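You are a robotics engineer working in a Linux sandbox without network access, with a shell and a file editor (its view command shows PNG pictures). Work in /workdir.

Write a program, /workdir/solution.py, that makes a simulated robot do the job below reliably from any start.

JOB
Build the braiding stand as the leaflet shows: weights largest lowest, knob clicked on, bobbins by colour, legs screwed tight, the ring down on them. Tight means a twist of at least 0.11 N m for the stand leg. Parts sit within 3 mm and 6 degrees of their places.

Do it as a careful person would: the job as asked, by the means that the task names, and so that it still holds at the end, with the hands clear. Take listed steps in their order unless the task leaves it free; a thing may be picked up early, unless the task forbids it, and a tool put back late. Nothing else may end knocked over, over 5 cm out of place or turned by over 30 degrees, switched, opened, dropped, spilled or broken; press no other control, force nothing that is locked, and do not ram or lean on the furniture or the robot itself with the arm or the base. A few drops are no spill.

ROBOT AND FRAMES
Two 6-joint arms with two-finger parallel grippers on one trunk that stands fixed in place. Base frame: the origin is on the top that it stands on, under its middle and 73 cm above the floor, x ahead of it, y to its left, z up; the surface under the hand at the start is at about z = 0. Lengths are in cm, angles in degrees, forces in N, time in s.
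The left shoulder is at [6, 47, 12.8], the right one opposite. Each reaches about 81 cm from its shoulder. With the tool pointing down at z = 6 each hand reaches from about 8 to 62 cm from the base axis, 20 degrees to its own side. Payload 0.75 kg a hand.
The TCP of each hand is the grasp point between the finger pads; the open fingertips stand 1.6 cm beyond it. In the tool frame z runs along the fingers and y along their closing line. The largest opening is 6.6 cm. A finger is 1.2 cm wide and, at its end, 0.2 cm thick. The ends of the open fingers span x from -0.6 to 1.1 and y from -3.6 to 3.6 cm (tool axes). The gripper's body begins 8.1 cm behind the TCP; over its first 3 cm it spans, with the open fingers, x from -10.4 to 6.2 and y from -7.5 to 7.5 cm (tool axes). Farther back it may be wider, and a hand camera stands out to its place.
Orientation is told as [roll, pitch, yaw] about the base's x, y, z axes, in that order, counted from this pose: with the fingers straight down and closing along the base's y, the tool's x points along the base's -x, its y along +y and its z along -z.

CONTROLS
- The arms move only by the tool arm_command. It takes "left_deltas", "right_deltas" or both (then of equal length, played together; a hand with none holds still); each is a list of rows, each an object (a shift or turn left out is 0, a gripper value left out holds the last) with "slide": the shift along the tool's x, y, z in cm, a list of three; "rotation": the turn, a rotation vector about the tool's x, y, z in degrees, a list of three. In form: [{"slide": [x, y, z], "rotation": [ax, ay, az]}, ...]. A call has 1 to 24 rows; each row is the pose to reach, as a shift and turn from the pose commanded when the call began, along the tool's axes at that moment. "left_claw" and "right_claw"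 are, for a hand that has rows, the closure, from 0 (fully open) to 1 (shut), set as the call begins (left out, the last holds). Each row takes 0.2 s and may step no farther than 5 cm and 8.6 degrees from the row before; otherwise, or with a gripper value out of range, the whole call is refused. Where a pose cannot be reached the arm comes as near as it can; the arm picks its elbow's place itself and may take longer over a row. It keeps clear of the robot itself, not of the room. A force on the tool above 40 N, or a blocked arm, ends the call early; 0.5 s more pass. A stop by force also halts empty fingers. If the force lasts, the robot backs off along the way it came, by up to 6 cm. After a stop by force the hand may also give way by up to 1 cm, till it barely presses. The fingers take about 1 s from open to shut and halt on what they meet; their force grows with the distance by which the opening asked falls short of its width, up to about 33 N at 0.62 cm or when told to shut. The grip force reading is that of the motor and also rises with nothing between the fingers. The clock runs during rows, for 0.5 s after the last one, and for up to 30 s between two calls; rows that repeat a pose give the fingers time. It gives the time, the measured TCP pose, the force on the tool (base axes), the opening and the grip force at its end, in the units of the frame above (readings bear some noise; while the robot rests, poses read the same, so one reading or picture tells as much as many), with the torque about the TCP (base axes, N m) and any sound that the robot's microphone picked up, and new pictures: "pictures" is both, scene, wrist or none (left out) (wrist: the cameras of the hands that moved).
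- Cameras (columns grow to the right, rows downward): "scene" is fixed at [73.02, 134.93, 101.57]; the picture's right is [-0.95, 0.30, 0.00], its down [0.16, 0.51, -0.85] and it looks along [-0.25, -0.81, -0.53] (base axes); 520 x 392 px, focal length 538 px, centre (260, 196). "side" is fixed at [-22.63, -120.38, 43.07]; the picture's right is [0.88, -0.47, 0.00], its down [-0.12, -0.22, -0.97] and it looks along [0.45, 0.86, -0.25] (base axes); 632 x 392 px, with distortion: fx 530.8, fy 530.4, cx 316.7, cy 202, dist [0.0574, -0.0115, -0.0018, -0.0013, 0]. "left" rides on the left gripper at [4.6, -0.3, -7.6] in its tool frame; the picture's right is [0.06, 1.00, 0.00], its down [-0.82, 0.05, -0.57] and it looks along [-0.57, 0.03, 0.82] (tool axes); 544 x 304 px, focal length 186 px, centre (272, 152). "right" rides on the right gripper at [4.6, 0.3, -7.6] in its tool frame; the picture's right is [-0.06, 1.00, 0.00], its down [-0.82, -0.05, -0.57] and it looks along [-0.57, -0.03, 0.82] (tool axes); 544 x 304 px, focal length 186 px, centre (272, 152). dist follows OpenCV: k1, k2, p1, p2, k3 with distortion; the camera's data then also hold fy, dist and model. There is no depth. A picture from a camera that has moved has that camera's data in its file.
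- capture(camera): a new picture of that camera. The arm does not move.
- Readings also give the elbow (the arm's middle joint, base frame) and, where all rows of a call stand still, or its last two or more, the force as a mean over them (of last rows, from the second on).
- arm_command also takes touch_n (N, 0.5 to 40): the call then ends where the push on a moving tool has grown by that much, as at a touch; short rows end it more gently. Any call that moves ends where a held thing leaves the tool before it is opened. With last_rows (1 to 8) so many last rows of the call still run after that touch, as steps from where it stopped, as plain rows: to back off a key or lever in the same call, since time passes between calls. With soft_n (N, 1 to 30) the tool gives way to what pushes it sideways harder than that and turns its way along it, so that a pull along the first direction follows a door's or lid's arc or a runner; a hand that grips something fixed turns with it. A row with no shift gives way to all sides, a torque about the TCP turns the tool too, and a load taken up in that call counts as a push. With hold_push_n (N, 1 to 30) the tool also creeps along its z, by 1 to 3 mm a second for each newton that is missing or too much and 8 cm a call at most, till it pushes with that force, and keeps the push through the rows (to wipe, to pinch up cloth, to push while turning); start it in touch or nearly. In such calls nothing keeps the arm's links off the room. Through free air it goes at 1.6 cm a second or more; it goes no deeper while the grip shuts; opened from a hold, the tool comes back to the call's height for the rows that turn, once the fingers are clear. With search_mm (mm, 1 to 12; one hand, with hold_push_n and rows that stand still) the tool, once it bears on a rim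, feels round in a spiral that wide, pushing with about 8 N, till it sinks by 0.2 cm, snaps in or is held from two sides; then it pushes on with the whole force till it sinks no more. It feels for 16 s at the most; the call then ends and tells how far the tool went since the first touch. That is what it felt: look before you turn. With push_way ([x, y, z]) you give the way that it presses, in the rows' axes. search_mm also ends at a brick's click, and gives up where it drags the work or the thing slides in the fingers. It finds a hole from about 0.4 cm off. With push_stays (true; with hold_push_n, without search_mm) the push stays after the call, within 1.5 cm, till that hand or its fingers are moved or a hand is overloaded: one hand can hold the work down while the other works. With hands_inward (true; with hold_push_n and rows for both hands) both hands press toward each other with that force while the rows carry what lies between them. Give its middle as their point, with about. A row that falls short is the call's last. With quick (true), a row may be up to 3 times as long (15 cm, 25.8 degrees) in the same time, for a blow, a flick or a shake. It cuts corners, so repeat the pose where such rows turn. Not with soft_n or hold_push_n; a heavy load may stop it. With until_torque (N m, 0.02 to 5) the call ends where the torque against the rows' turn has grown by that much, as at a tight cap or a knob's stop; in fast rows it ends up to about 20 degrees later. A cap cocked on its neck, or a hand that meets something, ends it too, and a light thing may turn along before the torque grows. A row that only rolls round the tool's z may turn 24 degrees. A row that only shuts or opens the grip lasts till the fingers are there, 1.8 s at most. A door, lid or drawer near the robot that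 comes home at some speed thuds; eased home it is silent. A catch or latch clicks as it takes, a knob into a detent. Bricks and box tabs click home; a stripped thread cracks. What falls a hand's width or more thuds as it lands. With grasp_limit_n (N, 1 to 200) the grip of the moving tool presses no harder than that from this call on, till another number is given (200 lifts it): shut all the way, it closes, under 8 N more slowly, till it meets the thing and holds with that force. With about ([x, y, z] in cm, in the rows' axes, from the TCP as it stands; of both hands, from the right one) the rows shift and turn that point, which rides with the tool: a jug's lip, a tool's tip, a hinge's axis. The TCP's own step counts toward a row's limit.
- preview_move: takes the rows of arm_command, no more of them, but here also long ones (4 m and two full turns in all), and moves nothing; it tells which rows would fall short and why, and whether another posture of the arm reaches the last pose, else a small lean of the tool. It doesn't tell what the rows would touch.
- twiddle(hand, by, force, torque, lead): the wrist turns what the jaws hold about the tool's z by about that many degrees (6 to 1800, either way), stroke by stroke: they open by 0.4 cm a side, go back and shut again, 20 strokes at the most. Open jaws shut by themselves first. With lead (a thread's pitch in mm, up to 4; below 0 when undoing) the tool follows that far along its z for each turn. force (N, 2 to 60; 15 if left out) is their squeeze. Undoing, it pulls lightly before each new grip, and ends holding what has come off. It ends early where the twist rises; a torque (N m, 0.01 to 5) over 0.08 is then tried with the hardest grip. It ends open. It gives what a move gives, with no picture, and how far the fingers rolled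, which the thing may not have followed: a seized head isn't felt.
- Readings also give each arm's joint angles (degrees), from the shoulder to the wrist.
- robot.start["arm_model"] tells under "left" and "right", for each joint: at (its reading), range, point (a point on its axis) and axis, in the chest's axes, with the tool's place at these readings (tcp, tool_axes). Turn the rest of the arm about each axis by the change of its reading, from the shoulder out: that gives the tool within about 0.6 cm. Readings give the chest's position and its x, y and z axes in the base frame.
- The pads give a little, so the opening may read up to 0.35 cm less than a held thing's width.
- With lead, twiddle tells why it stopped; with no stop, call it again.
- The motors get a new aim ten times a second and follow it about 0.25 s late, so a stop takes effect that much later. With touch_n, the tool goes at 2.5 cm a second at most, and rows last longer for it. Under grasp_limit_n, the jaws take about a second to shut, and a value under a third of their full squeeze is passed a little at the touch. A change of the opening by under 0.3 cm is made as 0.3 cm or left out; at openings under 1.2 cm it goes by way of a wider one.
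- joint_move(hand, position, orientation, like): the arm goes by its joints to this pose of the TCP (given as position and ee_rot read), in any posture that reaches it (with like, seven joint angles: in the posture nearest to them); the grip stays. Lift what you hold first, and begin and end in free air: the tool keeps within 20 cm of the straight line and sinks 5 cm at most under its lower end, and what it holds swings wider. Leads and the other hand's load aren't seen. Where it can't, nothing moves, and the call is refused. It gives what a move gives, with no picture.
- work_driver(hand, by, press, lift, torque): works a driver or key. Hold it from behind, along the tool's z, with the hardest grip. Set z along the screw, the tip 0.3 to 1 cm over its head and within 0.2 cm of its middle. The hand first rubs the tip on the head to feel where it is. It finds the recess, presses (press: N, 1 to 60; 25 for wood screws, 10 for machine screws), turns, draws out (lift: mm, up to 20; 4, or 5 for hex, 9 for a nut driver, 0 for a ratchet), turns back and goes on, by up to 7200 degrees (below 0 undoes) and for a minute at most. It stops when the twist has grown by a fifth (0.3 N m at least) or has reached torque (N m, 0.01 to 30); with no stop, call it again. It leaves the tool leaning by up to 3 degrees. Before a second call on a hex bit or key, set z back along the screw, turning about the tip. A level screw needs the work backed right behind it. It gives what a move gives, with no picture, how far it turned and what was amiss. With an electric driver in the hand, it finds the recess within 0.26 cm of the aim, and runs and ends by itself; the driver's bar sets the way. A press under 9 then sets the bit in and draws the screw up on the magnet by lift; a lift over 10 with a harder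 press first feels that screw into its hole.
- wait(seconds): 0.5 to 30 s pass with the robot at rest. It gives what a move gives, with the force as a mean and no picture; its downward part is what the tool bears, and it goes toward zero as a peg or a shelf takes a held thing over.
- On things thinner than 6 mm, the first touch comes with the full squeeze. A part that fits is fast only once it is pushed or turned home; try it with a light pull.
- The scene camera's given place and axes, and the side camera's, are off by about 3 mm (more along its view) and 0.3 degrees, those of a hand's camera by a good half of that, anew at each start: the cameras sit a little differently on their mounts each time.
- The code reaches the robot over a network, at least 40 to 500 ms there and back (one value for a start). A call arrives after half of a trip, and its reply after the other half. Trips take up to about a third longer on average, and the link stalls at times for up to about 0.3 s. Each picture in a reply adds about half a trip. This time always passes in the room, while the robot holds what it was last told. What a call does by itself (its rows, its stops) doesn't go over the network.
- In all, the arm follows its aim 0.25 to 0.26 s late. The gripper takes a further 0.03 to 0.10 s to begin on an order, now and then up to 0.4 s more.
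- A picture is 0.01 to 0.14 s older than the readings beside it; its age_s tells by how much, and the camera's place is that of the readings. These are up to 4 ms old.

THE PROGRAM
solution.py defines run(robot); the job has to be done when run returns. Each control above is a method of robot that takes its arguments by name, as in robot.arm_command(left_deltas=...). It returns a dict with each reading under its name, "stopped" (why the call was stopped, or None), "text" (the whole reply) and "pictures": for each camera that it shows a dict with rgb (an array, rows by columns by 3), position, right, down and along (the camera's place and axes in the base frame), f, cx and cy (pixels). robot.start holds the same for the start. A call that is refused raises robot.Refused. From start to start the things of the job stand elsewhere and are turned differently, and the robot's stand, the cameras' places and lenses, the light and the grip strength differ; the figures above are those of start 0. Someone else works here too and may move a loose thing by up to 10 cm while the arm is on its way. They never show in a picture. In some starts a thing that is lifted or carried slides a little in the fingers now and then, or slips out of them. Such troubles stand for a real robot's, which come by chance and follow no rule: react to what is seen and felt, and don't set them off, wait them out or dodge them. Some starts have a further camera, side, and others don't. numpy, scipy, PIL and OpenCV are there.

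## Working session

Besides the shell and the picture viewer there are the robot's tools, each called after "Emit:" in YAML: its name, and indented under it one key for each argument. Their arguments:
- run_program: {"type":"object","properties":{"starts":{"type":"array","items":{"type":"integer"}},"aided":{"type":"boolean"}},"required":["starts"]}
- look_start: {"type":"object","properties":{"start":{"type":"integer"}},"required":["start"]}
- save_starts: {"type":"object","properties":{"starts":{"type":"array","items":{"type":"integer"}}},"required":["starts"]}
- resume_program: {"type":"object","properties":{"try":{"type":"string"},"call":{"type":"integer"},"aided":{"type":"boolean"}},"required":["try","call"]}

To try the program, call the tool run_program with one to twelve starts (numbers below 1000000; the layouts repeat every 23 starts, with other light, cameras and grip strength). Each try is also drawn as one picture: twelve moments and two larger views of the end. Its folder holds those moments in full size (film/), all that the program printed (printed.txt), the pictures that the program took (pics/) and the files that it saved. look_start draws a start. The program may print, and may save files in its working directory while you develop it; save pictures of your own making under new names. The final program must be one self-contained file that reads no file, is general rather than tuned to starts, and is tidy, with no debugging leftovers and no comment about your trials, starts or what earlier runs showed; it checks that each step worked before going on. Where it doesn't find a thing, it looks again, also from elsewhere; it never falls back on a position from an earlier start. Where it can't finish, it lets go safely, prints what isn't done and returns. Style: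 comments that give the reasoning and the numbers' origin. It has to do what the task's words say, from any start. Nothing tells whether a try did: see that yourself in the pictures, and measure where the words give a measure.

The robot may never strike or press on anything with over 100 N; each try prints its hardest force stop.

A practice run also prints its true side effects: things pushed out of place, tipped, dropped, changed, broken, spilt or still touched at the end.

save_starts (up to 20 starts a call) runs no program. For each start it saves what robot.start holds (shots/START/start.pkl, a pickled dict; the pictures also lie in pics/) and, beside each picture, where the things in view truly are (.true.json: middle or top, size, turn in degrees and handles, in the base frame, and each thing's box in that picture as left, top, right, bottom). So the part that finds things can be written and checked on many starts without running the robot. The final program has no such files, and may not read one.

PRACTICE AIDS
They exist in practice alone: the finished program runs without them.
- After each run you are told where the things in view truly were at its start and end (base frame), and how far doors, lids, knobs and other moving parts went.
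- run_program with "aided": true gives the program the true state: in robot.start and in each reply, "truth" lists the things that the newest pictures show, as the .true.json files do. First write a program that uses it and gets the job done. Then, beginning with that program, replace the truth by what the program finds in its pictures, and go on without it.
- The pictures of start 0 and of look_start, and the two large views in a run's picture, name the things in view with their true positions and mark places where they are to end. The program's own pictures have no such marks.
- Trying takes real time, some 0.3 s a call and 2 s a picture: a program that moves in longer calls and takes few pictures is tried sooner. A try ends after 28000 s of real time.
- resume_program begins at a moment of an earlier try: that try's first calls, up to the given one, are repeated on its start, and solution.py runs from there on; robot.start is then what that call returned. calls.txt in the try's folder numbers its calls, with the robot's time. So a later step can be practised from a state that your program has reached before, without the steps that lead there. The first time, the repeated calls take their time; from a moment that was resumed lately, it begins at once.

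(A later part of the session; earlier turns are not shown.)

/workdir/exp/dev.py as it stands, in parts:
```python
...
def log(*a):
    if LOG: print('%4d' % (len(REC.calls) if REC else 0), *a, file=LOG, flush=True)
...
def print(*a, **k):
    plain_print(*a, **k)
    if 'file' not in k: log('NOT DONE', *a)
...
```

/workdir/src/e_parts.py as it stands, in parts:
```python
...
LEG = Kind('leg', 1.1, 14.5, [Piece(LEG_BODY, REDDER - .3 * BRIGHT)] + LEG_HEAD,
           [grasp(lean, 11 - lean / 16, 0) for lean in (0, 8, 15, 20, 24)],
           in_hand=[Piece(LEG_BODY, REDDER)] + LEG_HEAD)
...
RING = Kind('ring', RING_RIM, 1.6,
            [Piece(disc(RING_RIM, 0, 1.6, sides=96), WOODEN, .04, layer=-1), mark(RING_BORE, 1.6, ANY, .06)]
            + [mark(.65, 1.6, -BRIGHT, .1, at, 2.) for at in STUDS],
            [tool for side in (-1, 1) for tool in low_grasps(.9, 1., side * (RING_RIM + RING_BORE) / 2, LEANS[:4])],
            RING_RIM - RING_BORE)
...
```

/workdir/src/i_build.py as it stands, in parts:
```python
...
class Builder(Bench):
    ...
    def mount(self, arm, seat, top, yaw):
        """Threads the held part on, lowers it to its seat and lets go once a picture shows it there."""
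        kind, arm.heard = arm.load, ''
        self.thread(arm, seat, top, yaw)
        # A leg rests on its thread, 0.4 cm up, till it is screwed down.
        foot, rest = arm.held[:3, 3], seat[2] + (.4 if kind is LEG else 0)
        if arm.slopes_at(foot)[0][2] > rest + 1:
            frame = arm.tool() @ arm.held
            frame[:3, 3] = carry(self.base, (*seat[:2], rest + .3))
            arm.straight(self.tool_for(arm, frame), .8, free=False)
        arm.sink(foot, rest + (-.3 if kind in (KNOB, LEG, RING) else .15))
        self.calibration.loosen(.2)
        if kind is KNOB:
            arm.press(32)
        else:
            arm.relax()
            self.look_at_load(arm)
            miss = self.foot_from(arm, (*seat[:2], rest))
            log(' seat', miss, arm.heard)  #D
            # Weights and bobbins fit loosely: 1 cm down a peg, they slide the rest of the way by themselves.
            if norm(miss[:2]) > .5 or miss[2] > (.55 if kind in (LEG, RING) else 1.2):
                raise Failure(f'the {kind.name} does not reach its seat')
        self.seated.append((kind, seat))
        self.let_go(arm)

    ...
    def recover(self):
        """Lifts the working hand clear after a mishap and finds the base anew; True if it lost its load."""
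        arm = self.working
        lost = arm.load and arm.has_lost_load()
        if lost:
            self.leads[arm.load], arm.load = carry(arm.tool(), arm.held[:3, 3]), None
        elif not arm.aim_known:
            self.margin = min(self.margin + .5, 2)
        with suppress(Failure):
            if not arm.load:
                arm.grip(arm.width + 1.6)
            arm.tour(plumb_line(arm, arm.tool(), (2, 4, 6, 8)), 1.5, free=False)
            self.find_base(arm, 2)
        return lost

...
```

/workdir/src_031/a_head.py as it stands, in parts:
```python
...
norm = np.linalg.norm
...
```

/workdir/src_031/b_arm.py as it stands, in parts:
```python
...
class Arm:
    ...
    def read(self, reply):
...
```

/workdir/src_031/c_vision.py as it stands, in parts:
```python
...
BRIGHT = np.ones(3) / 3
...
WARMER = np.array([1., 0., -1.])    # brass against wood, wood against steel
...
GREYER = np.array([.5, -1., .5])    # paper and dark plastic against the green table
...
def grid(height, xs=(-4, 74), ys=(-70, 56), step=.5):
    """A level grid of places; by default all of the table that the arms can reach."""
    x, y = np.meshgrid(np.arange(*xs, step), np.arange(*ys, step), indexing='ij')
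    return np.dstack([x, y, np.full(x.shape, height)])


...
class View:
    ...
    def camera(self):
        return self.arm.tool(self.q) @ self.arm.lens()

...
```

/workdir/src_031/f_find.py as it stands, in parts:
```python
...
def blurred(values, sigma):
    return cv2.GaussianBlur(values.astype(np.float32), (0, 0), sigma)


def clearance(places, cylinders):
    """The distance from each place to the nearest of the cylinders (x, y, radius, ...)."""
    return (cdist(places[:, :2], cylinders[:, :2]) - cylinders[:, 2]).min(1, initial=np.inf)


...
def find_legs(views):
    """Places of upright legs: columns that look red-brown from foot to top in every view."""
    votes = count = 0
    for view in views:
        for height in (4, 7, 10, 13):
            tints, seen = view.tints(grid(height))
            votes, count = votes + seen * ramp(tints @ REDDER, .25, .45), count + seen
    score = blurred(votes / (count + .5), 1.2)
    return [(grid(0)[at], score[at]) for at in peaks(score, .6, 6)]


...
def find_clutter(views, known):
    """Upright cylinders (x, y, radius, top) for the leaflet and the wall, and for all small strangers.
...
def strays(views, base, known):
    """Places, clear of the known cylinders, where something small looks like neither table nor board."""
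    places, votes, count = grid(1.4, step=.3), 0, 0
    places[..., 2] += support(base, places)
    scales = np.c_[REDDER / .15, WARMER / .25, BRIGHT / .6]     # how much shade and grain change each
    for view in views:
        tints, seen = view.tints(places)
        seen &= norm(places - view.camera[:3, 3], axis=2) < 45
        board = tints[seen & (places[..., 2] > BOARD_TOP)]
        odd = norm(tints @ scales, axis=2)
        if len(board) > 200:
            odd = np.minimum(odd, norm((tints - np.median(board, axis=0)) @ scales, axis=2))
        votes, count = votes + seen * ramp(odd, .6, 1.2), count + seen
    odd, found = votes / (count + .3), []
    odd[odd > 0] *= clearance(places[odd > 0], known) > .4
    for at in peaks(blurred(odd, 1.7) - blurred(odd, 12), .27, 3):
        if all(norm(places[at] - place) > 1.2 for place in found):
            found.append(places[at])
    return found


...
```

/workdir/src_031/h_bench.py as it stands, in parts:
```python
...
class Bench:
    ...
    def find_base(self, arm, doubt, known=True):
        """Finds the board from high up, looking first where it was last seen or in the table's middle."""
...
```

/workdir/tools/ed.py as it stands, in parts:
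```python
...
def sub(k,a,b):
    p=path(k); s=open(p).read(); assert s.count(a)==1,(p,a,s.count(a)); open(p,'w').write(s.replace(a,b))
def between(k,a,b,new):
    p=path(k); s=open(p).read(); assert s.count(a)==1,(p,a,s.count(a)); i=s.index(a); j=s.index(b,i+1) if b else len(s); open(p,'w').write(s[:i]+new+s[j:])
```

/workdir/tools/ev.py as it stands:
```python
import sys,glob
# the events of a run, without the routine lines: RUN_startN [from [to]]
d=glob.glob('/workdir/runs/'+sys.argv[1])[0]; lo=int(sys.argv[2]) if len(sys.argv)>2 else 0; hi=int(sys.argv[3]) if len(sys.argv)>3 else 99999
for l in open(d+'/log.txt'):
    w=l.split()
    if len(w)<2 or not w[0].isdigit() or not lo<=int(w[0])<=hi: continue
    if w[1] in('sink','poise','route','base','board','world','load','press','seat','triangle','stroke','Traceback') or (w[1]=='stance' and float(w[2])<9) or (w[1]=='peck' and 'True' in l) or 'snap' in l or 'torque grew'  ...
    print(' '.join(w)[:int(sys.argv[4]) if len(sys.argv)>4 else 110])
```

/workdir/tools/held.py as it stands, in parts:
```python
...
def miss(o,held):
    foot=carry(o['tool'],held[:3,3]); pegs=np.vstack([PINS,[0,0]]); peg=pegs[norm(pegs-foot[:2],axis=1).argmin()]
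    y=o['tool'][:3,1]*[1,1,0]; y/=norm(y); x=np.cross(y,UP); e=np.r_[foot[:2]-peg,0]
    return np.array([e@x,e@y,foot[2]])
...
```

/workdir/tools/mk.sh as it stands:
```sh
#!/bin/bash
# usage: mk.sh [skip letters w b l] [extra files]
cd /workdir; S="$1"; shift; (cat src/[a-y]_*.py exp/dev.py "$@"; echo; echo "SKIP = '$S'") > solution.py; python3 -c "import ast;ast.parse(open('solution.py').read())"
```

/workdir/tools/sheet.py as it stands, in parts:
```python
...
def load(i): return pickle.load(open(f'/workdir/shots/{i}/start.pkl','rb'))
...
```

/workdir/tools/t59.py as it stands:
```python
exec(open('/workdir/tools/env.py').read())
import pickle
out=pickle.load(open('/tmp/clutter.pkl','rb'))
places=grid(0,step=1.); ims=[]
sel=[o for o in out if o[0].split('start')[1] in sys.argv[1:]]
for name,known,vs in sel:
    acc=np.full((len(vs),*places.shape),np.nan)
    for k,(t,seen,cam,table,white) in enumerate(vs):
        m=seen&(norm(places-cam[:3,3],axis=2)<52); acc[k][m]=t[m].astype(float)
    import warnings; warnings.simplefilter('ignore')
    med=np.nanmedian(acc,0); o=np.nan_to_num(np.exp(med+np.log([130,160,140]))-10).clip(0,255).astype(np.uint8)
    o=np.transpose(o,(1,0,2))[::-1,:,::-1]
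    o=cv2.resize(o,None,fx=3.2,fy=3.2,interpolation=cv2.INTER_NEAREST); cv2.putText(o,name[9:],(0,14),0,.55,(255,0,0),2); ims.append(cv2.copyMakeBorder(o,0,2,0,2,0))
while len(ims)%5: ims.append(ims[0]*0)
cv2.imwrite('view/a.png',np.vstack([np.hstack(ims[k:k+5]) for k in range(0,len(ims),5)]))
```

```bash
cd /workdir && cp -r src src_032 && cat > /tmp/e.py <<'E'
exec(open('/workdir/tools/ed.py').read())
between('f','def find_clutter(views, known):','# ---------------------------------------------------------------- finding what has fallen','''def find_clutter(views, known):
    """Upright cylinders (x, y, radius, top) for the leaflet and the wall, and for all small strangers.

    A spot is free where a third of the near views see bare table on it. Sunlit table is as pale as
    paper, so the leaflet is told by its shape: it is 40 cm wide and stands near the table's far end.
    """
    places, seen, green, pale = grid(0, step=1.), 0, 0, 0
    for view in views:
        tints, in_view = view.tints(places)
        in_view &= norm(places - view.camera[:3, 3], axis=2) < 52
        plain, greyish = in_view & (abs(tints @ WARMER) < .15), blurred(tints @ GREYER, .6) > .03
        seen, green, pale = seen + in_view, green + (plain & ~greyish), pale + (plain & greyish & (tints @ BRIGHT > .05))
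    x, y, places = places[..., 0], places[..., 1], places[..., :2]
    end = np.percentile(x[green > seen / 3], 99.9)
    # The wall rises where the table ends, and its sill stands out by 5 cm.
    wall = [(end + 4.5, along, 10, 60) for along in range(-70, 60, 4)]
    template = -np.ones((9, 47), np.float32)        # the leaflet's front edge in the middle, table around it
    template[4:, 3:-3] = 1
    score = cv2.filter2D(np.float32(np.sign(seen - 3 * green)), -1, template, borderType=cv2.BORDER_CONSTANT)
    front, middle = places[np.unravel_index(np.where((x > end - 32) & (x < end - 8), score, -np.inf).argmax(), x.shape)]
    # The leaflet leans back: it rises by less than 1.6 cm for each cm.
    behind, sparse = (x - front + 1) * (abs(y - middle) < 22), np.indices(x.shape).sum(0) % 2 == 0
    leaflet = np.dstack([places, np.ones(x.shape), np.minimum(1.6 * behind, 30)])[sparse & (behind > 0)]
    room = np.vstack([leaflet, wall])
    solid = (green + pale <= seen / 3) & (seen > 0)
    solid[solid] = clearance(places[solid], np.vstack([known, room])) > 2
    solid = cv2.morphologyEx(np.uint8(solid), cv2.MORPH_OPEN, np.ones((2, 2), np.uint8)) > 0
    return room, np.dstack([places, np.ones(x.shape), np.full(x.shape, 11)])[sparse & solid]


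''')
E
cat tools/ed.py; python3 /tmp/e.py; grep -n "def find_clutter" -A32 src/f_find.py | tail -8; tools/mk.sh ''; python3 tools/t58.py
```

```text
def path(k): 
    import glob; return glob.glob('/workdir/src/%s_*.py'%k)[0]
def sub(k,a,b):
    p=path(k); s=open(p).read(); assert s.count(a)==1,(p,a,s.count(a)); open(p,'w').write(s.replace(a,b))
def between(k,a,b,new):
    p=path(k); s=open(p).read(); assert s.count(a)==1,(p,a,s.count(a)); i=s.index(a); j=s.index(b,i+1) if b else len(s); open(p,'w').write(s[:i]+new+s[j:])
193-    solid[solid] = clearance(places[solid], np.vstack([known, room])) > 2
194-    solid = cv2.morphologyEx(np.uint8(solid), cv2.MORPH_OPEN, np.ones((2, 2), np.uint8)) > 0
195-    return room, np.dstack([places, np.ones(x.shape), np.full(x.shape, 11)])[sparse & solid]
196-
197-
198-# ---------------------------------------------------------------- finding what has fallen
199-
200-def support(base, places):
```

View /workdir/view/a.png

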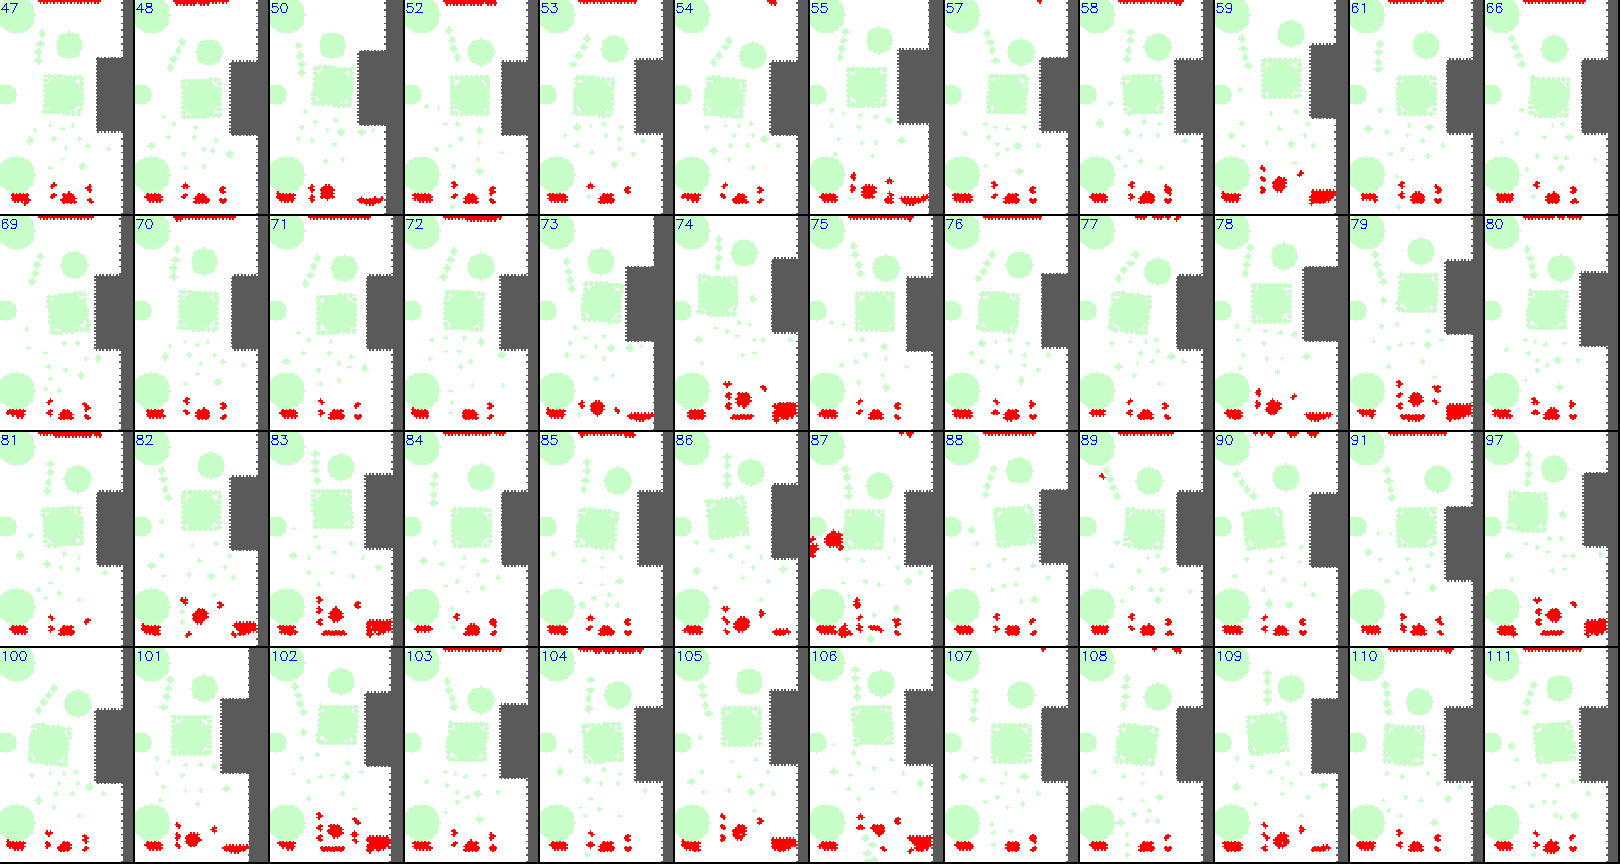

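```bash
cd /workdir && python3 tools/t59.py 87 89 73 101 86; python3 - <<'E'
exec(open('/workdir/tools/env.py').read())
import pickle
out=pickle.load(open('/tmp/clutter.pkl','rb'))
for name,known,vs in out:
    if name.endswith('t87'):
        for t,seen,cam,table,white in vs:
            m=t[12:16,60:66][seen[12:16,60:66]].astype(float)
            if len(m): print(np.median(m,0).round(2),'grey %.3f warm %.2f bright %.2f'%tuple(np.median(m@d) for d in (GREYER,WARMER,BRIGHT)),(np.exp(np.median(m,0)+table)-10).round(),(np.exp(table)-10).round(), norm(cam[:3,3]-(10,-7,0)).round())
E
```

```text
[0.05 0.06 0.21] grey 0.068 warm -0.17 bright 0.11 [254. 254. 219.] [243. 238. 175.] 42.0
[0.   0.   0.23] grey 0.113 warm -0.23 bright 0.08 [254. 254. 234.] [253. 253. 184.] 44.0
[0.26 0.27 0.29] grey 0.004 warm -0.03 bright 0.27 [255. 255. 212.] [195. 192. 157.] 40.0
[0.22 0.21 0.21] grey 0.009 warm 0.01 bright 0.21 [240. 248. 212.] [190. 200. 170.] 55.0
[0.24 0.22 0.23] grey 0.010 warm 0.00 bright 0.23 [212. 220. 187.] [166. 174. 146.] 66.0
[0.24 0.23 0.24] grey 0.010 warm -0.00 bright 0.23 [231. 240. 204.] [180. 189. 159.] 55.0
```

View /workdir/view/a.png

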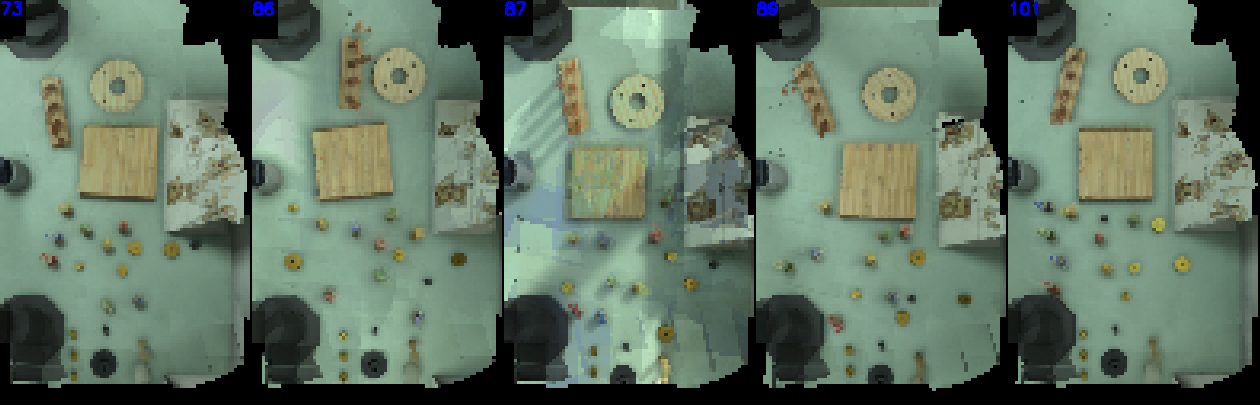

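```bash
cd /workdir && cat > /tmp/e.py <<'E'
exec(open('/workdir/tools/ed.py').read())
between('f','def find_clutter(views, known):','# ---------------------------------------------------------------- finding what has fallen','''def find_room(places, green, seen):
    """Upright cylinders (x, y, radius, top) for the wall and the leaflet, from a map of the green table.

    Sunlit table is as pale as paper, so the leaflet is told by its shape: it is 40 cm wide and
    stands near the table's far end.
    """
    x, y = places[..., 0], places[..., 1]
    end = np.percentile(x[green], 99.9)
    template = -np.ones((9, 47), np.float32)        # its front edge in the middle, with table around it
    template[4:, 3:-3] = 1
    score = cv2.filter2D(np.float32(seen - 2. * green), -1, template, borderType=cv2.BORDER_CONSTANT)
    front, middle = places.reshape(-1, 2)[np.where(abs(end - 20 - x) < 12, score, -np.inf).argmax()]
    # The leaflet leans back and rises by less than 1.6 cm for each cm.
    behind = (x - front + 1) * (abs(y - middle) < 22) * ((x + y) % 2 == 0)
    leaflet = np.dstack([places, np.ones(x.shape), np.minimum(1.6 * behind, 30)])[behind > 0]
    # The wall rises where the table ends, and its sill stands out by 5 cm.
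    return np.vstack([leaflet, [(end + 4.5, along, 10, 60) for along in range(-70, 60, 4)]])


def find_clutter(views, known):
    """Cylinders for the room, and for all small strangers outside the known cylinders.

    A spot is free where a third of the near views see bare table on it.
    """
    places, seen, green, bare = grid(0, step=1.), 0, 0, 0
    for view in views:
        tints, in_view = view.tints(places)
        in_view &= norm(places - view.camera[:3, 3], axis=2) < 52
        plain, greenish = abs(tints @ WARMER) < .15, blurred(tints @ GREYER, .6) < .03
        sunlit = plain & (tints @ BRIGHT > .05) | ((tints + view.table).max(2) > np.log(240))
        seen, green = seen + in_view, green + (in_view & plain & greenish)
        bare += in_view & (plain & greenish | sunlit)
    places = places[..., :2]
    room = find_room(places, green > seen / 3, seen > 0)
    solid = (seen > 0) & (bare <= seen / 3)
    solid[solid] = clearance(places[solid], np.vstack([known, room])) > 2
    solid = cv2.morphologyEx(np.uint8(solid), cv2.MORPH_OPEN, np.ones((2, 2), np.uint8)) > 0
    return room, np.reshape([(*at, 1, 11) for at in places[solid] if at.sum() % 2 == 0], (-1, 4))


''')
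E
python3 /tmp/e.py; tools/mk.sh ''; python3 tools/t58.py; cat src/g_plan.py
```

```text
# ---------------------------------------------------------------- keeping clear and in reach

# Obstacles are upright cylinders (x, y, radius, top). These are the robot's own post and the arms' feet,
# with the room that it keeps around them according to preview_move.
ROBOT = [(-1, 0, 6.5, 11), (-6, 0, 5, 99)] + [(5.8, y, r, top) for y in (-47, 47) for r, top in ((11, 8.8), (6.5, 18))]
FINGERTIPS = np.array([0, 0, TIP])
YAWS = np.arange(0, 360, 15)
BLOCKED = 22        # the cost at which the hand would begin to press on an obstacle; see `crowding`


def hand_points(width):
    """Points on the hand's outside in the tool's frame, from its data sheet and its own pictures."""
    finger = []
    for z in np.linspace(TIP, -7, 9):
        root = min(1, (TIP - z) / 5.9)
        finger.append(box(np.array([-1, 0, 1]) * (.6 + 2.2 * root), width / 2 + np.array([0, .2 + 2.4 * root]), (z,)))
    finger = np.vstack(finger)
    rail = box((-2.2, 2.2), np.linspace(-7.5, 7.5, 11), (-7.5,))
    camera = box((4.2, 6.2), (-1, 1), (-7.6,))
    housing = box((-11, -9, -7, -5), (-2.3, 0, 2.3), (-8.3, -12.5))
    return np.vstack([finger, finger * [1, -1, 1], rail, camera, housing, lathe([(3.5, -13), (3.5, -20)], sides=8)])


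def crowding(tool, points, obstacles):
    """A cost that begins 2 cm from an obstacle and grows steeply under 0.5 cm."""
    at = carry(tool, points)
    near = obstacles[(norm(obstacles[:, :2] - tool[:2, 3], axis=1) < obstacles[:, 2] + 20)
                     & (obstacles[:, 3] > at[:, 2].min() - 2)]
    gaps = np.maximum(cdist(at[:, :2], near[:, :2]) - near[:, 2], at[:, 2:] - near[:, 3]).min(0)
    return .5 * (np.maximum(2 - np.sort(gaps)[:3], 0) ** 2).sum() + 30 * max(.5 - gaps.min(initial=1), 0)


def strain(arm, tool):
    """A cost for postures that work badly: a stretched elbow or a straight wrist magnify all errors."""
    if arm.margin(tool) < 2:
        return np.inf
    q = arm.readings_for(tool)
    return (max(0, 55 - q[2]) / 12) ** 2 + (max(0, 30 - q[4]) / 10) ** 2 + (q[5] / 170) ** 2


def stance_costs(arm, kind, hold, frames, rise, obstacles):
    """For each frame, the cost of holding a part there and of hovering over it."""
    points, costs = hand_points(kind.opening), []
    for frame in frames:
        tool = frame @ hold
        cost = max(strain(arm, raised(tool, rise)), strain(arm, tool))
        if cost == np.inf or carry(tool, points[points[:, 2] < -5])[:, 2].min() < .8:   # its body on the table
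            costs.append(np.inf)
        else:       # best is an upright hand, with both fingertips at one height and the camera low
            costs.append(cost + crowding(tool, points, obstacles)
                         + ((180 - tilt_of(tool)) / 20) ** 2 + (tool[2, 1] / .14) ** 2 + 5 * max(0, tool[2, 0]))
    return np.array(costs)


def set_downs(kind, hold, target):
    """For each of YAWS, the frame in which a part so held is let go at an upright target.

    The hand can lean by 52 degrees before its camera nears the table. A part that was taken from its
    side is then still tipped by up to 25; it rights itself from up to 41.
    """
    tip = TOOL_DOWN @ hold[:3, :3].T if by_its_ends(hold) else turn(max(0, 180 - tilt_of(hold) - 52) * hold[:3, 1])
    return [kind.resting(target[:3, 3], target[:3, :3] @ rot_z(yaw) @ tip) for yaw in YAWS]


class Move:
    """A way to carry a part: the arm, the tool's pose in the part's frame, and that frame at both ends."""

    def __init__(self, cost=np.inf, arm=None, hold=None, source=None, target=None):
        self.cost, self.arm, self.hold, self.source, self.target = cost, arm, hold, source, target


def best_move(arms, kind, frame, target, rise, obstacles):
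    """The cheapest Move between two frames; `rise` is how far over the target the part must hover."""
    best = Move()
    # Round parts may be turned at will; the ring's holes only line up at each quarter turn.
    allowed = (YAWS[:, None] - YAWS) % 90 == 0 if kind is RING else True
    for arm, source in product(arms, kind.ends(frame)):
        sources = [source @ pose(axes=rot_z(yaw)) for yaw in YAWS]
        for hold in kind.grasps + kind.side_grasps(tilt_of(source)):
            if target[2, 3] > 0 and 180 - tilt_of(hold) > STEEP:
                continue
            # A part that is taken by its ends still has to be stood up by a further move.
            taking = stance_costs(arm, kind, hold, sources, 3, obstacles) + 14 * by_its_ends(hold)
            if taking.min() >= best.cost:
                continue
            targets = set_downs(kind, hold, target)
            costs = np.where(allowed, taking[:, None] + stance_costs(arm, kind, hold, targets, rise, obstacles), np.inf)
            i, k = np.unravel_index(costs.argmin(), costs.shape)
            if costs[i, k] < best.cost:
                spin = pose(axes=rot_z(YAWS[i]))
                best = Move(costs[i, k], arm, spin @ hold, source, targets[k] @ spin.T)
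    return best


def within_reach(arm, tool, pivot):
    """Tilts a pose toward the shoulder, about a point of the tool, till the arm can reach it."""
    foot = carry(tool, pivot)
    tilt = pose(foot, turn(-1.5 * np.cross(UP, heading(bearing(foot - arm.shoulder))))) @ pose(-foot)
    for _ in range(35):
        q = arm.readings_for(tool)
        if q[2] > 27 and q[4] < 118:
            break
        tool = tilt @ tool
    return tool


def plumb_line(arm, tool, heights):
    """Joint readings that hold the tool at these heights over a pose, as upright as reach allows."""
    pivot = arm.held[:3, 3] if arm.load else FINGERTIPS
    return [arm.readings_for(within_reach(arm, raised(tool, height), pivot)) for height in heights]


def find_route(arm, goal, obstacles, lift):
    """Joint readings that lead up by at least `lift`, across and down to a goal, clear of obstacles."""
    points = hand_points(arm.width)
    if arm.load:
        points = np.vstack([points, carry(arm.held, arm.load.points)])

    def cost(q):
        return crowding(arm.tool(q), points, obstacles) + 100 * ((q < arm.LOW - 3) | (q > arm.HIGH + 3)).any()

    def column(tool):
        stops = plumb_line(arm, tool, heights)
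        return stops, np.cumsum([cost(q) for q in stops]) + .1 * heights

    heights = np.arange(0, 25, 2.)
    (up, up_costs), (down, down_costs) = column(arm.tool()), column(goal)
    pairs = [(i, k) for i in (0, 1, 2, 3, 5, 7, 9, 12) for k in (0, 1, 2, 3, 5, 7, 9, 12) if heights[i] >= lift]
    least, route = np.inf, None
    for i, k in sorted(pairs, key=lambda pair: up_costs[pair[0]] + down_costs[pair[1]]):
        a, b = up[i], down[k]
        # Straight across in joint space, or with the waist turning first or last.
        for detour, bends in ((0, [a, b]), (1, [a, np.r_[b[0], a[1:]], b]), (1, [a, np.r_[a[0], b[1:]], b])):
            total = up_costs[i] + down_costs[k] + detour
            for first, second in zip(bends, bends[1:]):
                step = difference(arm.chain(second)[0], arm.chain(first)[0])
                count = 3 + int(norm(step[:3]) / 1.5 + abs(second - first)[5] / 10)
                for q in np.linspace(first, second, count)[1:-1]:
                    total += cost(q) if total < least else 0
            if total < least:
                least, route = total, up[1:i + 1] + bends[1:-1] + down[k::-1]
    log('  route %.1f' % least, len(route))  #D
    return route


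def gaze(arm, target, distance, yaw):
    """A pose that shows a place in the middle of the strip which the fingers leave free."""
    for lean in range(0, 50, 5):
        axes = tool_axes(yaw, lean)
        tool = pose(target - distance * axes @ rot_y(-9) @ UP - axes @ arm.lens()[:3, 3], axes)
        if arm.margin(tool) > 5:
            return tool
    return None
```

View /workdir/view/a.png

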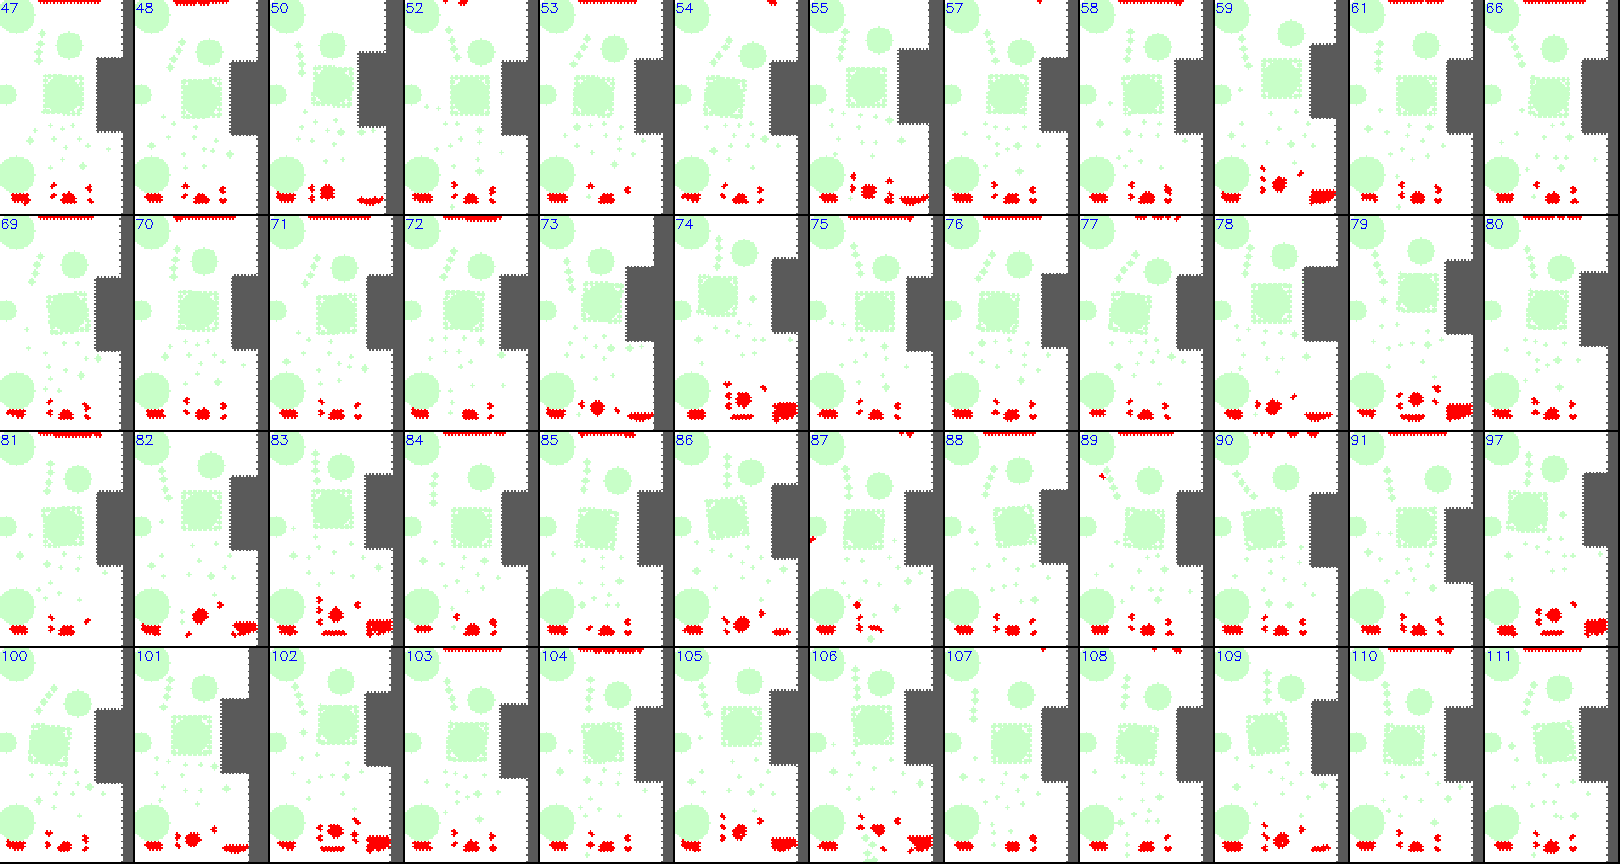

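```bash
cd /workdir && python3 tools/ev.py 032_start108 2>/dev/null | tail -75 | cut -c1-170; grep -h " seat" runs/03[0-2]*/log.txt | awk '{print}' | wc -l; for d in runs/03[0-2]*; do awk '/INSTALL ring/{f=1} f&&/ seat | push /{printf "%s | ", $0}' $d/log.txt; echo; done | cut -c1-150
```

```text
300 right lean 0 [ 41.12 9.3 119.16 0.05 52.31 -20.74] [73.64 36.41 70.07 0.05 74.16 16.62]
303 close red bobbin 0.04 13 [ 31.85 -23.94 0.14] 0
312 move 0.1 relay 0.1 [ 38.98 -26.26 0.06] 0
312 right lean 0 [ 32.25 16.16 108.91 0.05 55.67 0.39] [73.64 36.41 70.07 0.05 74.16 16.62]
314 close red bobbin 0.81 246 [ 39.09 -26.35 0.28] 0
314 close red bobbin 0.81 245 [ 39.1 -26.35 0.28] 0
321 grip 2.78 [-0.01 0. -0.29 0. -0.9 0. ]
337 INSTALL green bobbin [9.21 3.1 2.2 ]
337 move 1.2 relay 1.2 [ 32.66 -17.98 0.19] 0
337 right lean 8 [ 46.62 12.88 114.19 2.65 45.96 -16.81] [68.92 47.72 49.69 0.27 75.21 -3.09]
340 close green bobbin 0.94 309 [ 32.82 -18.18 0.21] 0
340 close green bobbin 0.94 308 [ 32.82 -18.18 0.19] 0
347 grip 2.85 [-0.1 0. 0.17 -0. -0.26 0. ]
365 INSTALL green bobbin [-9.21 -3.1 2.2 ]
365 move 0.1 relay 0.1 [ 19.53 -32.97 0.04] 0
365 right lean 0 [ 46.18 -16.08 149.46 0.07 47.52 -0.55] [54.4 23.02 93.25 0.07 64.52 -2.63]
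368 close green bobbin 0.88 267 [ 19.92 -32.77 0.15] 0
368 close green bobbin 0.68 200 [ 19.94 -32.74 0.04] 0
375 grip 3.04 [0.04 0. 0.16 0. 0.18 0. ]
394 INSTALL blue bobbin [ 9.21 -3.1 2.2 ]
394 move 2.6 relay 2.6 [ 35.71 -46.37 0.02] 0
394 right lean 15 [ 1.64 -5.45 140.5 -0.68 30.81 0.51] [ 61.58 48.66 48.95 6.45 69.42 -26.8 ]
397 close blue bobbin 0.86 290 [ 35.93 -46.81 0.24] 0
397 close blue bobbin 0.77 253 [ 36.1 -46.78 -0.12] 0
404 grip 2.96 [-0.34 0. 0.01 0. -1.49 0. ]
423 INSTALL blue bobbin [-9.21 3.1 2.2 ]
423 move 1.8 relay 1.8 [ 4.01 -17.15 0.03] 0
423 right lean 8 [ 90.13 -0.47 133.25 8.45 42.74 -52.49] [ 64.19 14.95 106.46 -6.16 53.34 40.76]
426 close blue bobbin 0.93 304 [ 4.25 -17.12 -0.09] 0
426 close blue bobbin 0.93 304 [ 4.25 -17.12 -0.09] 0
433 grip 3.01 [-0.07 0. 0.09 -0. -0.3 -0. ]
450 INSTALL leg [-4. -4. 2.2]
450 move 2.1 relay 2.1 [23.5 38. 1.4] 0
450 left lean 20 [-12.56 -37.99 148.21 -16.61 58.31 51.37] [-62.8 36.68 57.94 -0.15 66. -1.28]
453 close leg 0.84 127 [23.38 37.69 1.45] 0
459 grip 2.06 [-0.24 0. 0.01 0. -1.92 -0. ]
483 TIGHTEN right [ 56.57 28.58 71.31 0.07 80.79 -151.62]
530 twist [0.15 0.25 0.24 0.18] 2.4
533 INSTALL leg [-4. 4. 2.2]
533 move 0.5 relay 0.5 [22.5 32.5 1.4] 0
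533 left lean 8 [-37. -27.08 137.93 -4.74 64.02 36.33] [-70.66 36.94 54.36 1.56 81.56 -9.6 ]
538 close leg 0.88 121 [22.54 32.38 1.47] 0
544 grip 2.06 [-0.4 0. 0.08 -0. -1.76 -0. ]
564 TIGHTEN right [ 65.61 21.43 82.79 -0. 76.43 -151.61]
608 twist [0.17 0.16 0.21 0.2 ] 2.2
611 INSTALL leg [ 4. -4. 2.2]
611 move 0.3 relay 0.3 [22. 27. 1.4] 0
611 left lean 8 [-48.81 -20.19 132.57 -3.2 61.47 24.03] [-58.62 30.43 65.51 -0.13 76.96 3.07]
616 close leg 0.88 119 [21.81 27.02 1.44] 0
623 grip 2.06 [-0.34 0. -0.16 0. -2.14 0. ]
645 TIGHTEN left [ -58.96 37.64 54.97 0.85 88.25 -154.19]
688 twist [0.25 0.25 0.08 0.19] 2.7
691 INSTALL leg [4. 4. 2.2]
691 move 0.0 relay 0.0 [21. 21.5 1.4] 0
691 left lean 0 [-59.72 -8.41 119.97 0.73 69.38 -3.71] [-66.52 26.49 70.7 0.73 83.71 9.49]
695 close leg 0.87 104 [21.07 21.64 1.47] 0
702 grip 2.06 [-0.1 0. 0.01 0. -1.1 -0. ]
718 FAILURE the leg does not reach its seat
737 TIGHTEN right [ 68.71 38.3 54.58 -0.04 87.84 -151.6 ]
783 twist [0.17 0.25 0.2 0.23] 3.1
786 INSTALL ring [ 0. 0. 15.2]
786 move 0.1 relay 0.1 [41.23 26.29 0.14] 0
786 left lean 0 [-37.97 20.94 102.69 0.75 57.27 -13.87] [-68.17 28.57 59.78 0.75 92.53 51.9 ]
795 close ring 0.88 359 [41.59 26.23 0.1 ] 0
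801 grip 5.49 [-0.14 0. -0.04 0. -0.7 0.34]
802 ** stopped: stopped in row 5 (left hand): the held thing left the tool; the commanded pose is now the meas
802 FAILURE the left arm was stopped: stopped in row 5 (left hand): the held thing left the tool; the commande
829 move 0.1 relay 0.1 [41.02 26.29 0.08] 0
829 left lean 0 [-38.06 21.21 102.39 0.75 57.31 -17.18] [-68.17 28.53 59.86 0.75 92.5 51.66]
833 close ring 0.87 353 [40.99 26.21 0.12] 0
839 grip 5.49 [-0.12 0. -0.2 0. -0.97 0.23]
861 FAILURE the ring does not reach its seat
910 push -0.01
912 DONE
912 real 1176 cpu 98
605












 820  seat [0.04 0.02 0.12]  |  839  push 0.58  |  853  push 0.10  | 
 870  seat [ 0.01 -0.06  0.1 ]  |  888  push -0.08  | 

 795  seat [-0.02  0.13  0.21]  |  819  push -0.00  | 
 805  seat [-0.08 -0.08  0.2 ]  |  827  push -0.14  | 

 935  seat [-0.05 -0.02  0.32]  |  950  push -0.13  | 
 817  seat [-0.04  0.01  0.23]  |  836  push -0.02  | 

 775  seat [-0.06 -0.01  0.18]  |  792  push -0.06  | 
1048  seat [ 0.06 -0.02  0.22]  | 1066  push 0.79  | 1079  push 0.40  | 1099  push 0.36  | 


 806  seat [ 0.01 -0.05  0.23]  |  825  push -0.13  | 
 879  seat [ 0.01 -0.01  0.15]  |  895  push 0.06  | 
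 823  seat [ 0.04 -0.04  0.17]  |  847  push 0.01  | 
 869  seat [0.   0.04 0.12]  |  885  push -0.12  | 
 903  seat [ 0.04 -0.05  0.11]  |  921  push -0.04  | 
 836  seat [ 0.05 -0.03  0.21]  |  853  push 0.06  | 
 818  seat [0.01 0.02 0.15]  |  841  push -0.10  | 
 861  seat [-0.04 -0.04  0.7 ]  |  896  seat [-0.04 -0.04  0.17]  |  910  push -0.01  | 
 840  seat [-0.06  0.    0.27]  |  858  push -0.09  | 
 826  seat [-0.01 -0.02  0.18]  |  842  push -0.11  | 
 839  seat [-0.05  0.03  0.18]  |  854  push 0.01  | 
```

```bash
cd /workdir && cat src/e_parts.py; cat exp/drop2.py
```

```text
# ---------------------------------------------------------------- the loose parts

class Kind:
    """A sort of part: its looks and the ways to hold it. Its origin is the middle of its underside."""

    def __init__(self, name, radius, height, pieces, grasps, width=None, in_hand=None):
        self.name, self.radius, self.height, self.pieces = name, radius, height, pieces
        self.in_hand = in_hand or pieces        # its looks between the fingers, over the board
        self.plain = [piece for piece in pieces if not piece.fine]      # what shows from afar
        self.grasps = grasps                    # poses of the tool in the part's frame
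        self.width = width or 2 * radius        # between the fingers
        self.opening = min(OPEN, self.width + 1.6)
        levels = np.linspace(0, height, 2 + int(height / 3))
        self.points = lathe([(radius, z) for z in levels], sides=8 + int(3 * radius))

    def middle(self, frame):
        return carry(frame, self.height / 2 * UP)

    def resting(self, place, axes):
        """The frame with these axes in which the part rests on a level top, its middle over a place."""
        rise = self.height / 2 * abs(axes[2, 2]) + self.radius * norm(axes[:2, 2])
        return pose(place + rise * UP - self.height / 2 * axes[:, 2], axes)

    def settled(self, frame):
        """A fitted frame with its y axis made level, and upright or on its side if it nearly is."""
        tilt = tilt_of(frame)
        if abs(wrap(tilt, 90)) < 7:
            tilt = 90 * round(tilt / 90)
        axes = rot_z(bearing(frame[:, 2 if tilt % 180 else 0])) @ rot_y(tilt)
        return pose(self.middle(frame) - self.height / 2 * axes[:, 2], axes)

    def ends(self, frame):
        """The frames that tell this pose: a lying weight or bobbin may be stood on either end."""
        if self in (KNOB, LEG) or tilt_of(frame) < 70:
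            return [frame]
        return [frame, frame @ pose(self.height * UP, rot_y(180) @ rot_z(180))]

    def alike(self, frame, other):
        """Of all frames that tell this pose, the nearest to another."""
        frame = max(self.ends(frame), key=lambda end: end[:, 2] @ other[:, 2])
        twist = bearing(frame[:3, :3].T @ other[:3, 0])
        return frame @ pose(axes=rot_z(twist - wrap(twist, 90) if self is RING else twist))

    def side_grasps(self, tilt):
        """Grasps for a part that has toppled; the tips pass its axis, but stay 0.35 cm above the table.

        The hand leans so as to turn it up as far as it can. Where there is no room beside a short
        part, a grasp by its ends at least serves to lay it somewhere else.
        """
        depth = max(0, TIP + .35 - self.radius)
        grasps = [grasp(tilt - lean, .55 * self.height, depth)
                  for lean in ((38,) if self is LEG else (13, 20, 28)) if tilt - lean > STEEP]
        if abs(tilt - 90) < 15 and abs(self.height - self.width) < .3:
            grasps.append(pose(self.height / 2 * UP, turn((90, 0, 0))) @ grasp(0, 0, depth))
        return grasps


def by_its_ends(hold):
    return abs(hold[2, 1]) > .7


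def grasp(lean, height, depth, aside=0.):
    """The tool's pose that pinches a part at this height, `depth` beyond the TCP."""
    axes = tool_axes(0, lean)
    return pose((0, aside, height) - depth * axes[:, 2], axes)


# Leaning the hand, with the part upright, adds up to 9 cm of reach; leaning it back clears the arm's own foot.
# Beyond STEEP the camera no longer sees a peg under the part, but the hand can fetch it out of a corner.
LEANS, STEEP = (0, 8, 15, 22, 28, -20, 36, 44), 30


def low_grasps(height, depth, aside=0., leans=LEANS):
    """Grasps near the table; they rise with the lean so that the tips' corners stay 0.25 cm up."""
    return [grasp(lean, height + .006 * abs(lean), depth, aside) for lean in leans]


def disc(radius, bottom, top, bevel=.06, sides=40):
    return lathe([(radius - bevel, bottom), (radius, bottom + bevel), (radius, top - bevel),
                  (radius - bevel, top)], sides=sides)


def mark(radius, height, colour, least, at=(0, 0), trust=1., fine=False):
    return Piece(lathe([(radius, height)], (*at, 0)), colour, least, trust, 1, fine, 1 if height else -1)


def weight(name, diameter):
    pieces = [Piece(disc(diameter / 2, 0, 1.2), ANY, .1), mark(diameter / 2 - .04, 1.2, ANY, .1, trust=.3),
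              mark(.475, 1.2, -BRIGHT, .1)]
    return Kind(name + ' weight', diameter / 2, 1.2, pieces, low_grasps(.8, 1.1))


def bobbin(name, label):
    """Two wooden flanges with thread between them, and a round label of the thread's colour on top."""
    pieces = [Piece(disc(1.7, 2.8, 3.6), ANY, .1),
              Piece(disc(1.56, .9, 2.8, .01), label - .5 * BRIGHT, .1, fine=True),
              Piece(disc(1.7, 0, .7), WOODEN, .05, trust=.3), mark(1.66, 3.6, ANY, .1, trust=.3),
              mark(1.467, 3.6, label, .1, fine=True), mark(.635, 3.6, -label, .1, fine=True),
              mark(.37, 3.6, -BRIGHT, .15)]
    in_hand = pieces[:2] + [Piece(pieces[2].corners, ANY)] + pieces[3:]     # there wood lies before wood
    return Kind(name + ' bobbin', 1.7, 3.6, pieces, [grasp(lean, 3., 0) for lean in LEANS], in_hand=in_hand)


WEIGHTS = [weight('largest', 4.8), weight('large', 4.1), weight('small', 3.4), weight('smallest', 2.7)]
KNOB = Kind('knob', 1.1, 2.2, [Piece(lathe([(1.1, 0), (1.1, 1.6), (.95, 2), (.6, 2.2)]), 2 * GREYER - BRIGHT),
                               mark(.42, 0, -BRIGHT, .1)], low_grasps(1.1, .9))
BOBBINS = {colour: bobbin(colour, label) for colour, label in
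           dict(yellow=WARMER, red=REDDER, green=-REDDER, blue=-WARMER).items()}

RACK_TOP, LEG_SHOULDER = 1.4, 13.
LEG_BODY = disc(1.1, 0, LEG_SHOULDER, .03)
LEG_HEAD = [Piece(lathe([(.58, LEG_SHOULDER), (.58, 14.2), (.4, 14.5)]), ANY),
            Piece(lathe([(1.08, LEG_SHOULDER)]), ANY, trust=.3), mark(.4, 14.5, ANY, .08)]
# The more the hand leans the lower it holds a leg, or else the foot would leave the picture.
# Shade helps to tell a leg from the rack and its neighbours; over the board its own shadow would mislead.
LEG = Kind('leg', 1.1, 14.5, [Piece(LEG_BODY, REDDER - .3 * BRIGHT)] + LEG_HEAD,
           [grasp(lean, 11 - lean / 16, 0) for lean in (0, 8, 15, 20, 24)],
           in_hand=[Piece(LEG_BODY, REDDER)] + LEG_HEAD)

# The ring is too wide for the fingers: they take it by its wall, one of them in the bore.
RING_RIM, RING_BORE = 8.05, 2.5
RING_HOLES = [2, 3, 4, 5]       # among its pieces
RING = Kind('ring', RING_RIM, 1.6,
            [Piece(disc(RING_RIM, 0, 1.6, sides=96), WOODEN, .04, layer=-1), mark(RING_BORE, 1.6, ANY, .06)]
            + [mark(.65, 1.6, -BRIGHT, .1, at, 2.) for at in STUDS],
            [tool for side in (-1, 1) for tool in low_grasps(.9, 1., side * (RING_RIM + RING_BORE) / 2, LEANS[:4])],
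            RING_RIM - RING_BORE)

KIT = WEIGHTS + [KNOB] + [kind for kind in BOBBINS.values() for _ in range(2)] + [LEG] * 4 + [RING]     # in order


# ---- development: deliberate drops on the way, to practise the recovery
plain_take, plain_install, plain_build = Builder.take, Builder.install, Builder.build
def noted_install(self, kind, seat, top):
    self.dropping = self.rng.random() < (.25 if kind in WEIGHTS else .6 if kind is KNOB else 0 if kind is RING else .35)
    self.goal = (seat, top)
    return plain_install(self, kind, seat, top)
def dropping_take(self, part, move):
    if not plain_take(self, part, move): return False
    if not self.dropping: return True
    self.dropping = False; arm, rng, kind = move.arm, self.rng, part.kind
    r = rng.random(); frac = 0 if r < .25 else 1 if r > .85 else rng.uniform(.3, .85)
    seat, top = self.goal
    goal = raised(move.target, top + 2 - seat[2]) @ move.hold
    stops = [arm.q] + find_route(arm, goal, self.obstacles(), 0)
    fine = np.vstack([np.linspace(a, b, 30) for a, b in zip(stops, stops[1:])])
    xy = np.array([arm.chain(q)[0][:2, 3] for q in fine]); s = np.r_[0, np.cumsum(norm(np.diff(xy, axis=0), axis=1))]
    at = lambda d: fine[min(len(fine) - 1, np.searchsorted(s, d))]
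    if frac: arm.tour([at(s[-1] * frac * t) for t in (.1, .3, .5, .7, 1)])
    if frac == 1:
        self.look_at_load(arm); arm.straight(self.tool_for(arm, raised(move.target, top + .5 - seat[2])))
    aims = [arm.aim] * 4 if frac == 1 else [at(s[-1] * frac + 2.5 * k) + arm.middle for k in (1, 2, 3, 3)] if frac else [q + arm.middle for q in plumb_line(arm, arm.tool(), (.5, 1, 1.5, 1.5))]
    with suppress(Failure): arm.send(aims, **{arm.side + '_claw': max(0, 1 - (kind.width + .7) / OPEN)})
    log('DROP', kind.name, '%.2f' % frac, arm.tool()[:3, 3])
    arm.reply['stopped'] = 'the held thing left the tool'
    raise Failure('dropped on purpose')
def seeded_build(self):
    global KIT
    self.rng = np.random.default_rng(int(abs(self.left.q[0] * 100 + self.right.q[0] * 1000)))
    if 'w' in SKIP: KIT = KIT[5:]; self.click_knob = lambda: None
    if 'b' in SKIP: KIT = [k for k in KIT if k not in BOBBINS.values()]
    plain_build(self)
Builder.take, Builder.install, Builder.build = dropping_take, noted_install, seeded_build
```

```bash
cd /workdir && cat > /tmp/e.py <<'E'
exec(open('/workdir/tools/ed.py').read())
sub('f','''    votes = count = 0
    for view in views:
        for height in (4, 7, 10, 13):''','''    votes = count = grid(0)[..., 2]
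    for view in views:
        for height in (4, 7, 10, 13):''')
sub('f','''    votes = count = grid(0)[..., 2]
''','''    votes = count = np.zeros(grid(0).shape[:2])
''')
sub('f','''    places, votes, count = grid(1.4, step=.3), 0, 0
''','''    places = grid(1.4, step=.3)
    votes = count = np.zeros(places.shape[:2])
''')
sub('i','''            # Weights and bobbins fit loosely: 1 cm down a peg, they slide the rest of the way by themselves.
            if norm(miss[:2]) > .5 or miss[2] > (.55 if kind in (LEG, RING) else 1.2):''','''            # The ring is pressed home later; weights and bobbins fit loosely and slide down by themselves.
            if norm(miss[:2]) > .5 or miss[2] > {LEG: .55, RING: .9}.get(kind, 1.2):''')
sub('i','''            self.find_base(arm, 2)
        return lost''','''            if arm.load is not RING:        # which would hide it
                self.find_base(arm, 2)
        return lost''')
E
python3 /tmp/e.py; tools/mk.sh 'wb' exp/drop2.py
```

```text
(no output)
```

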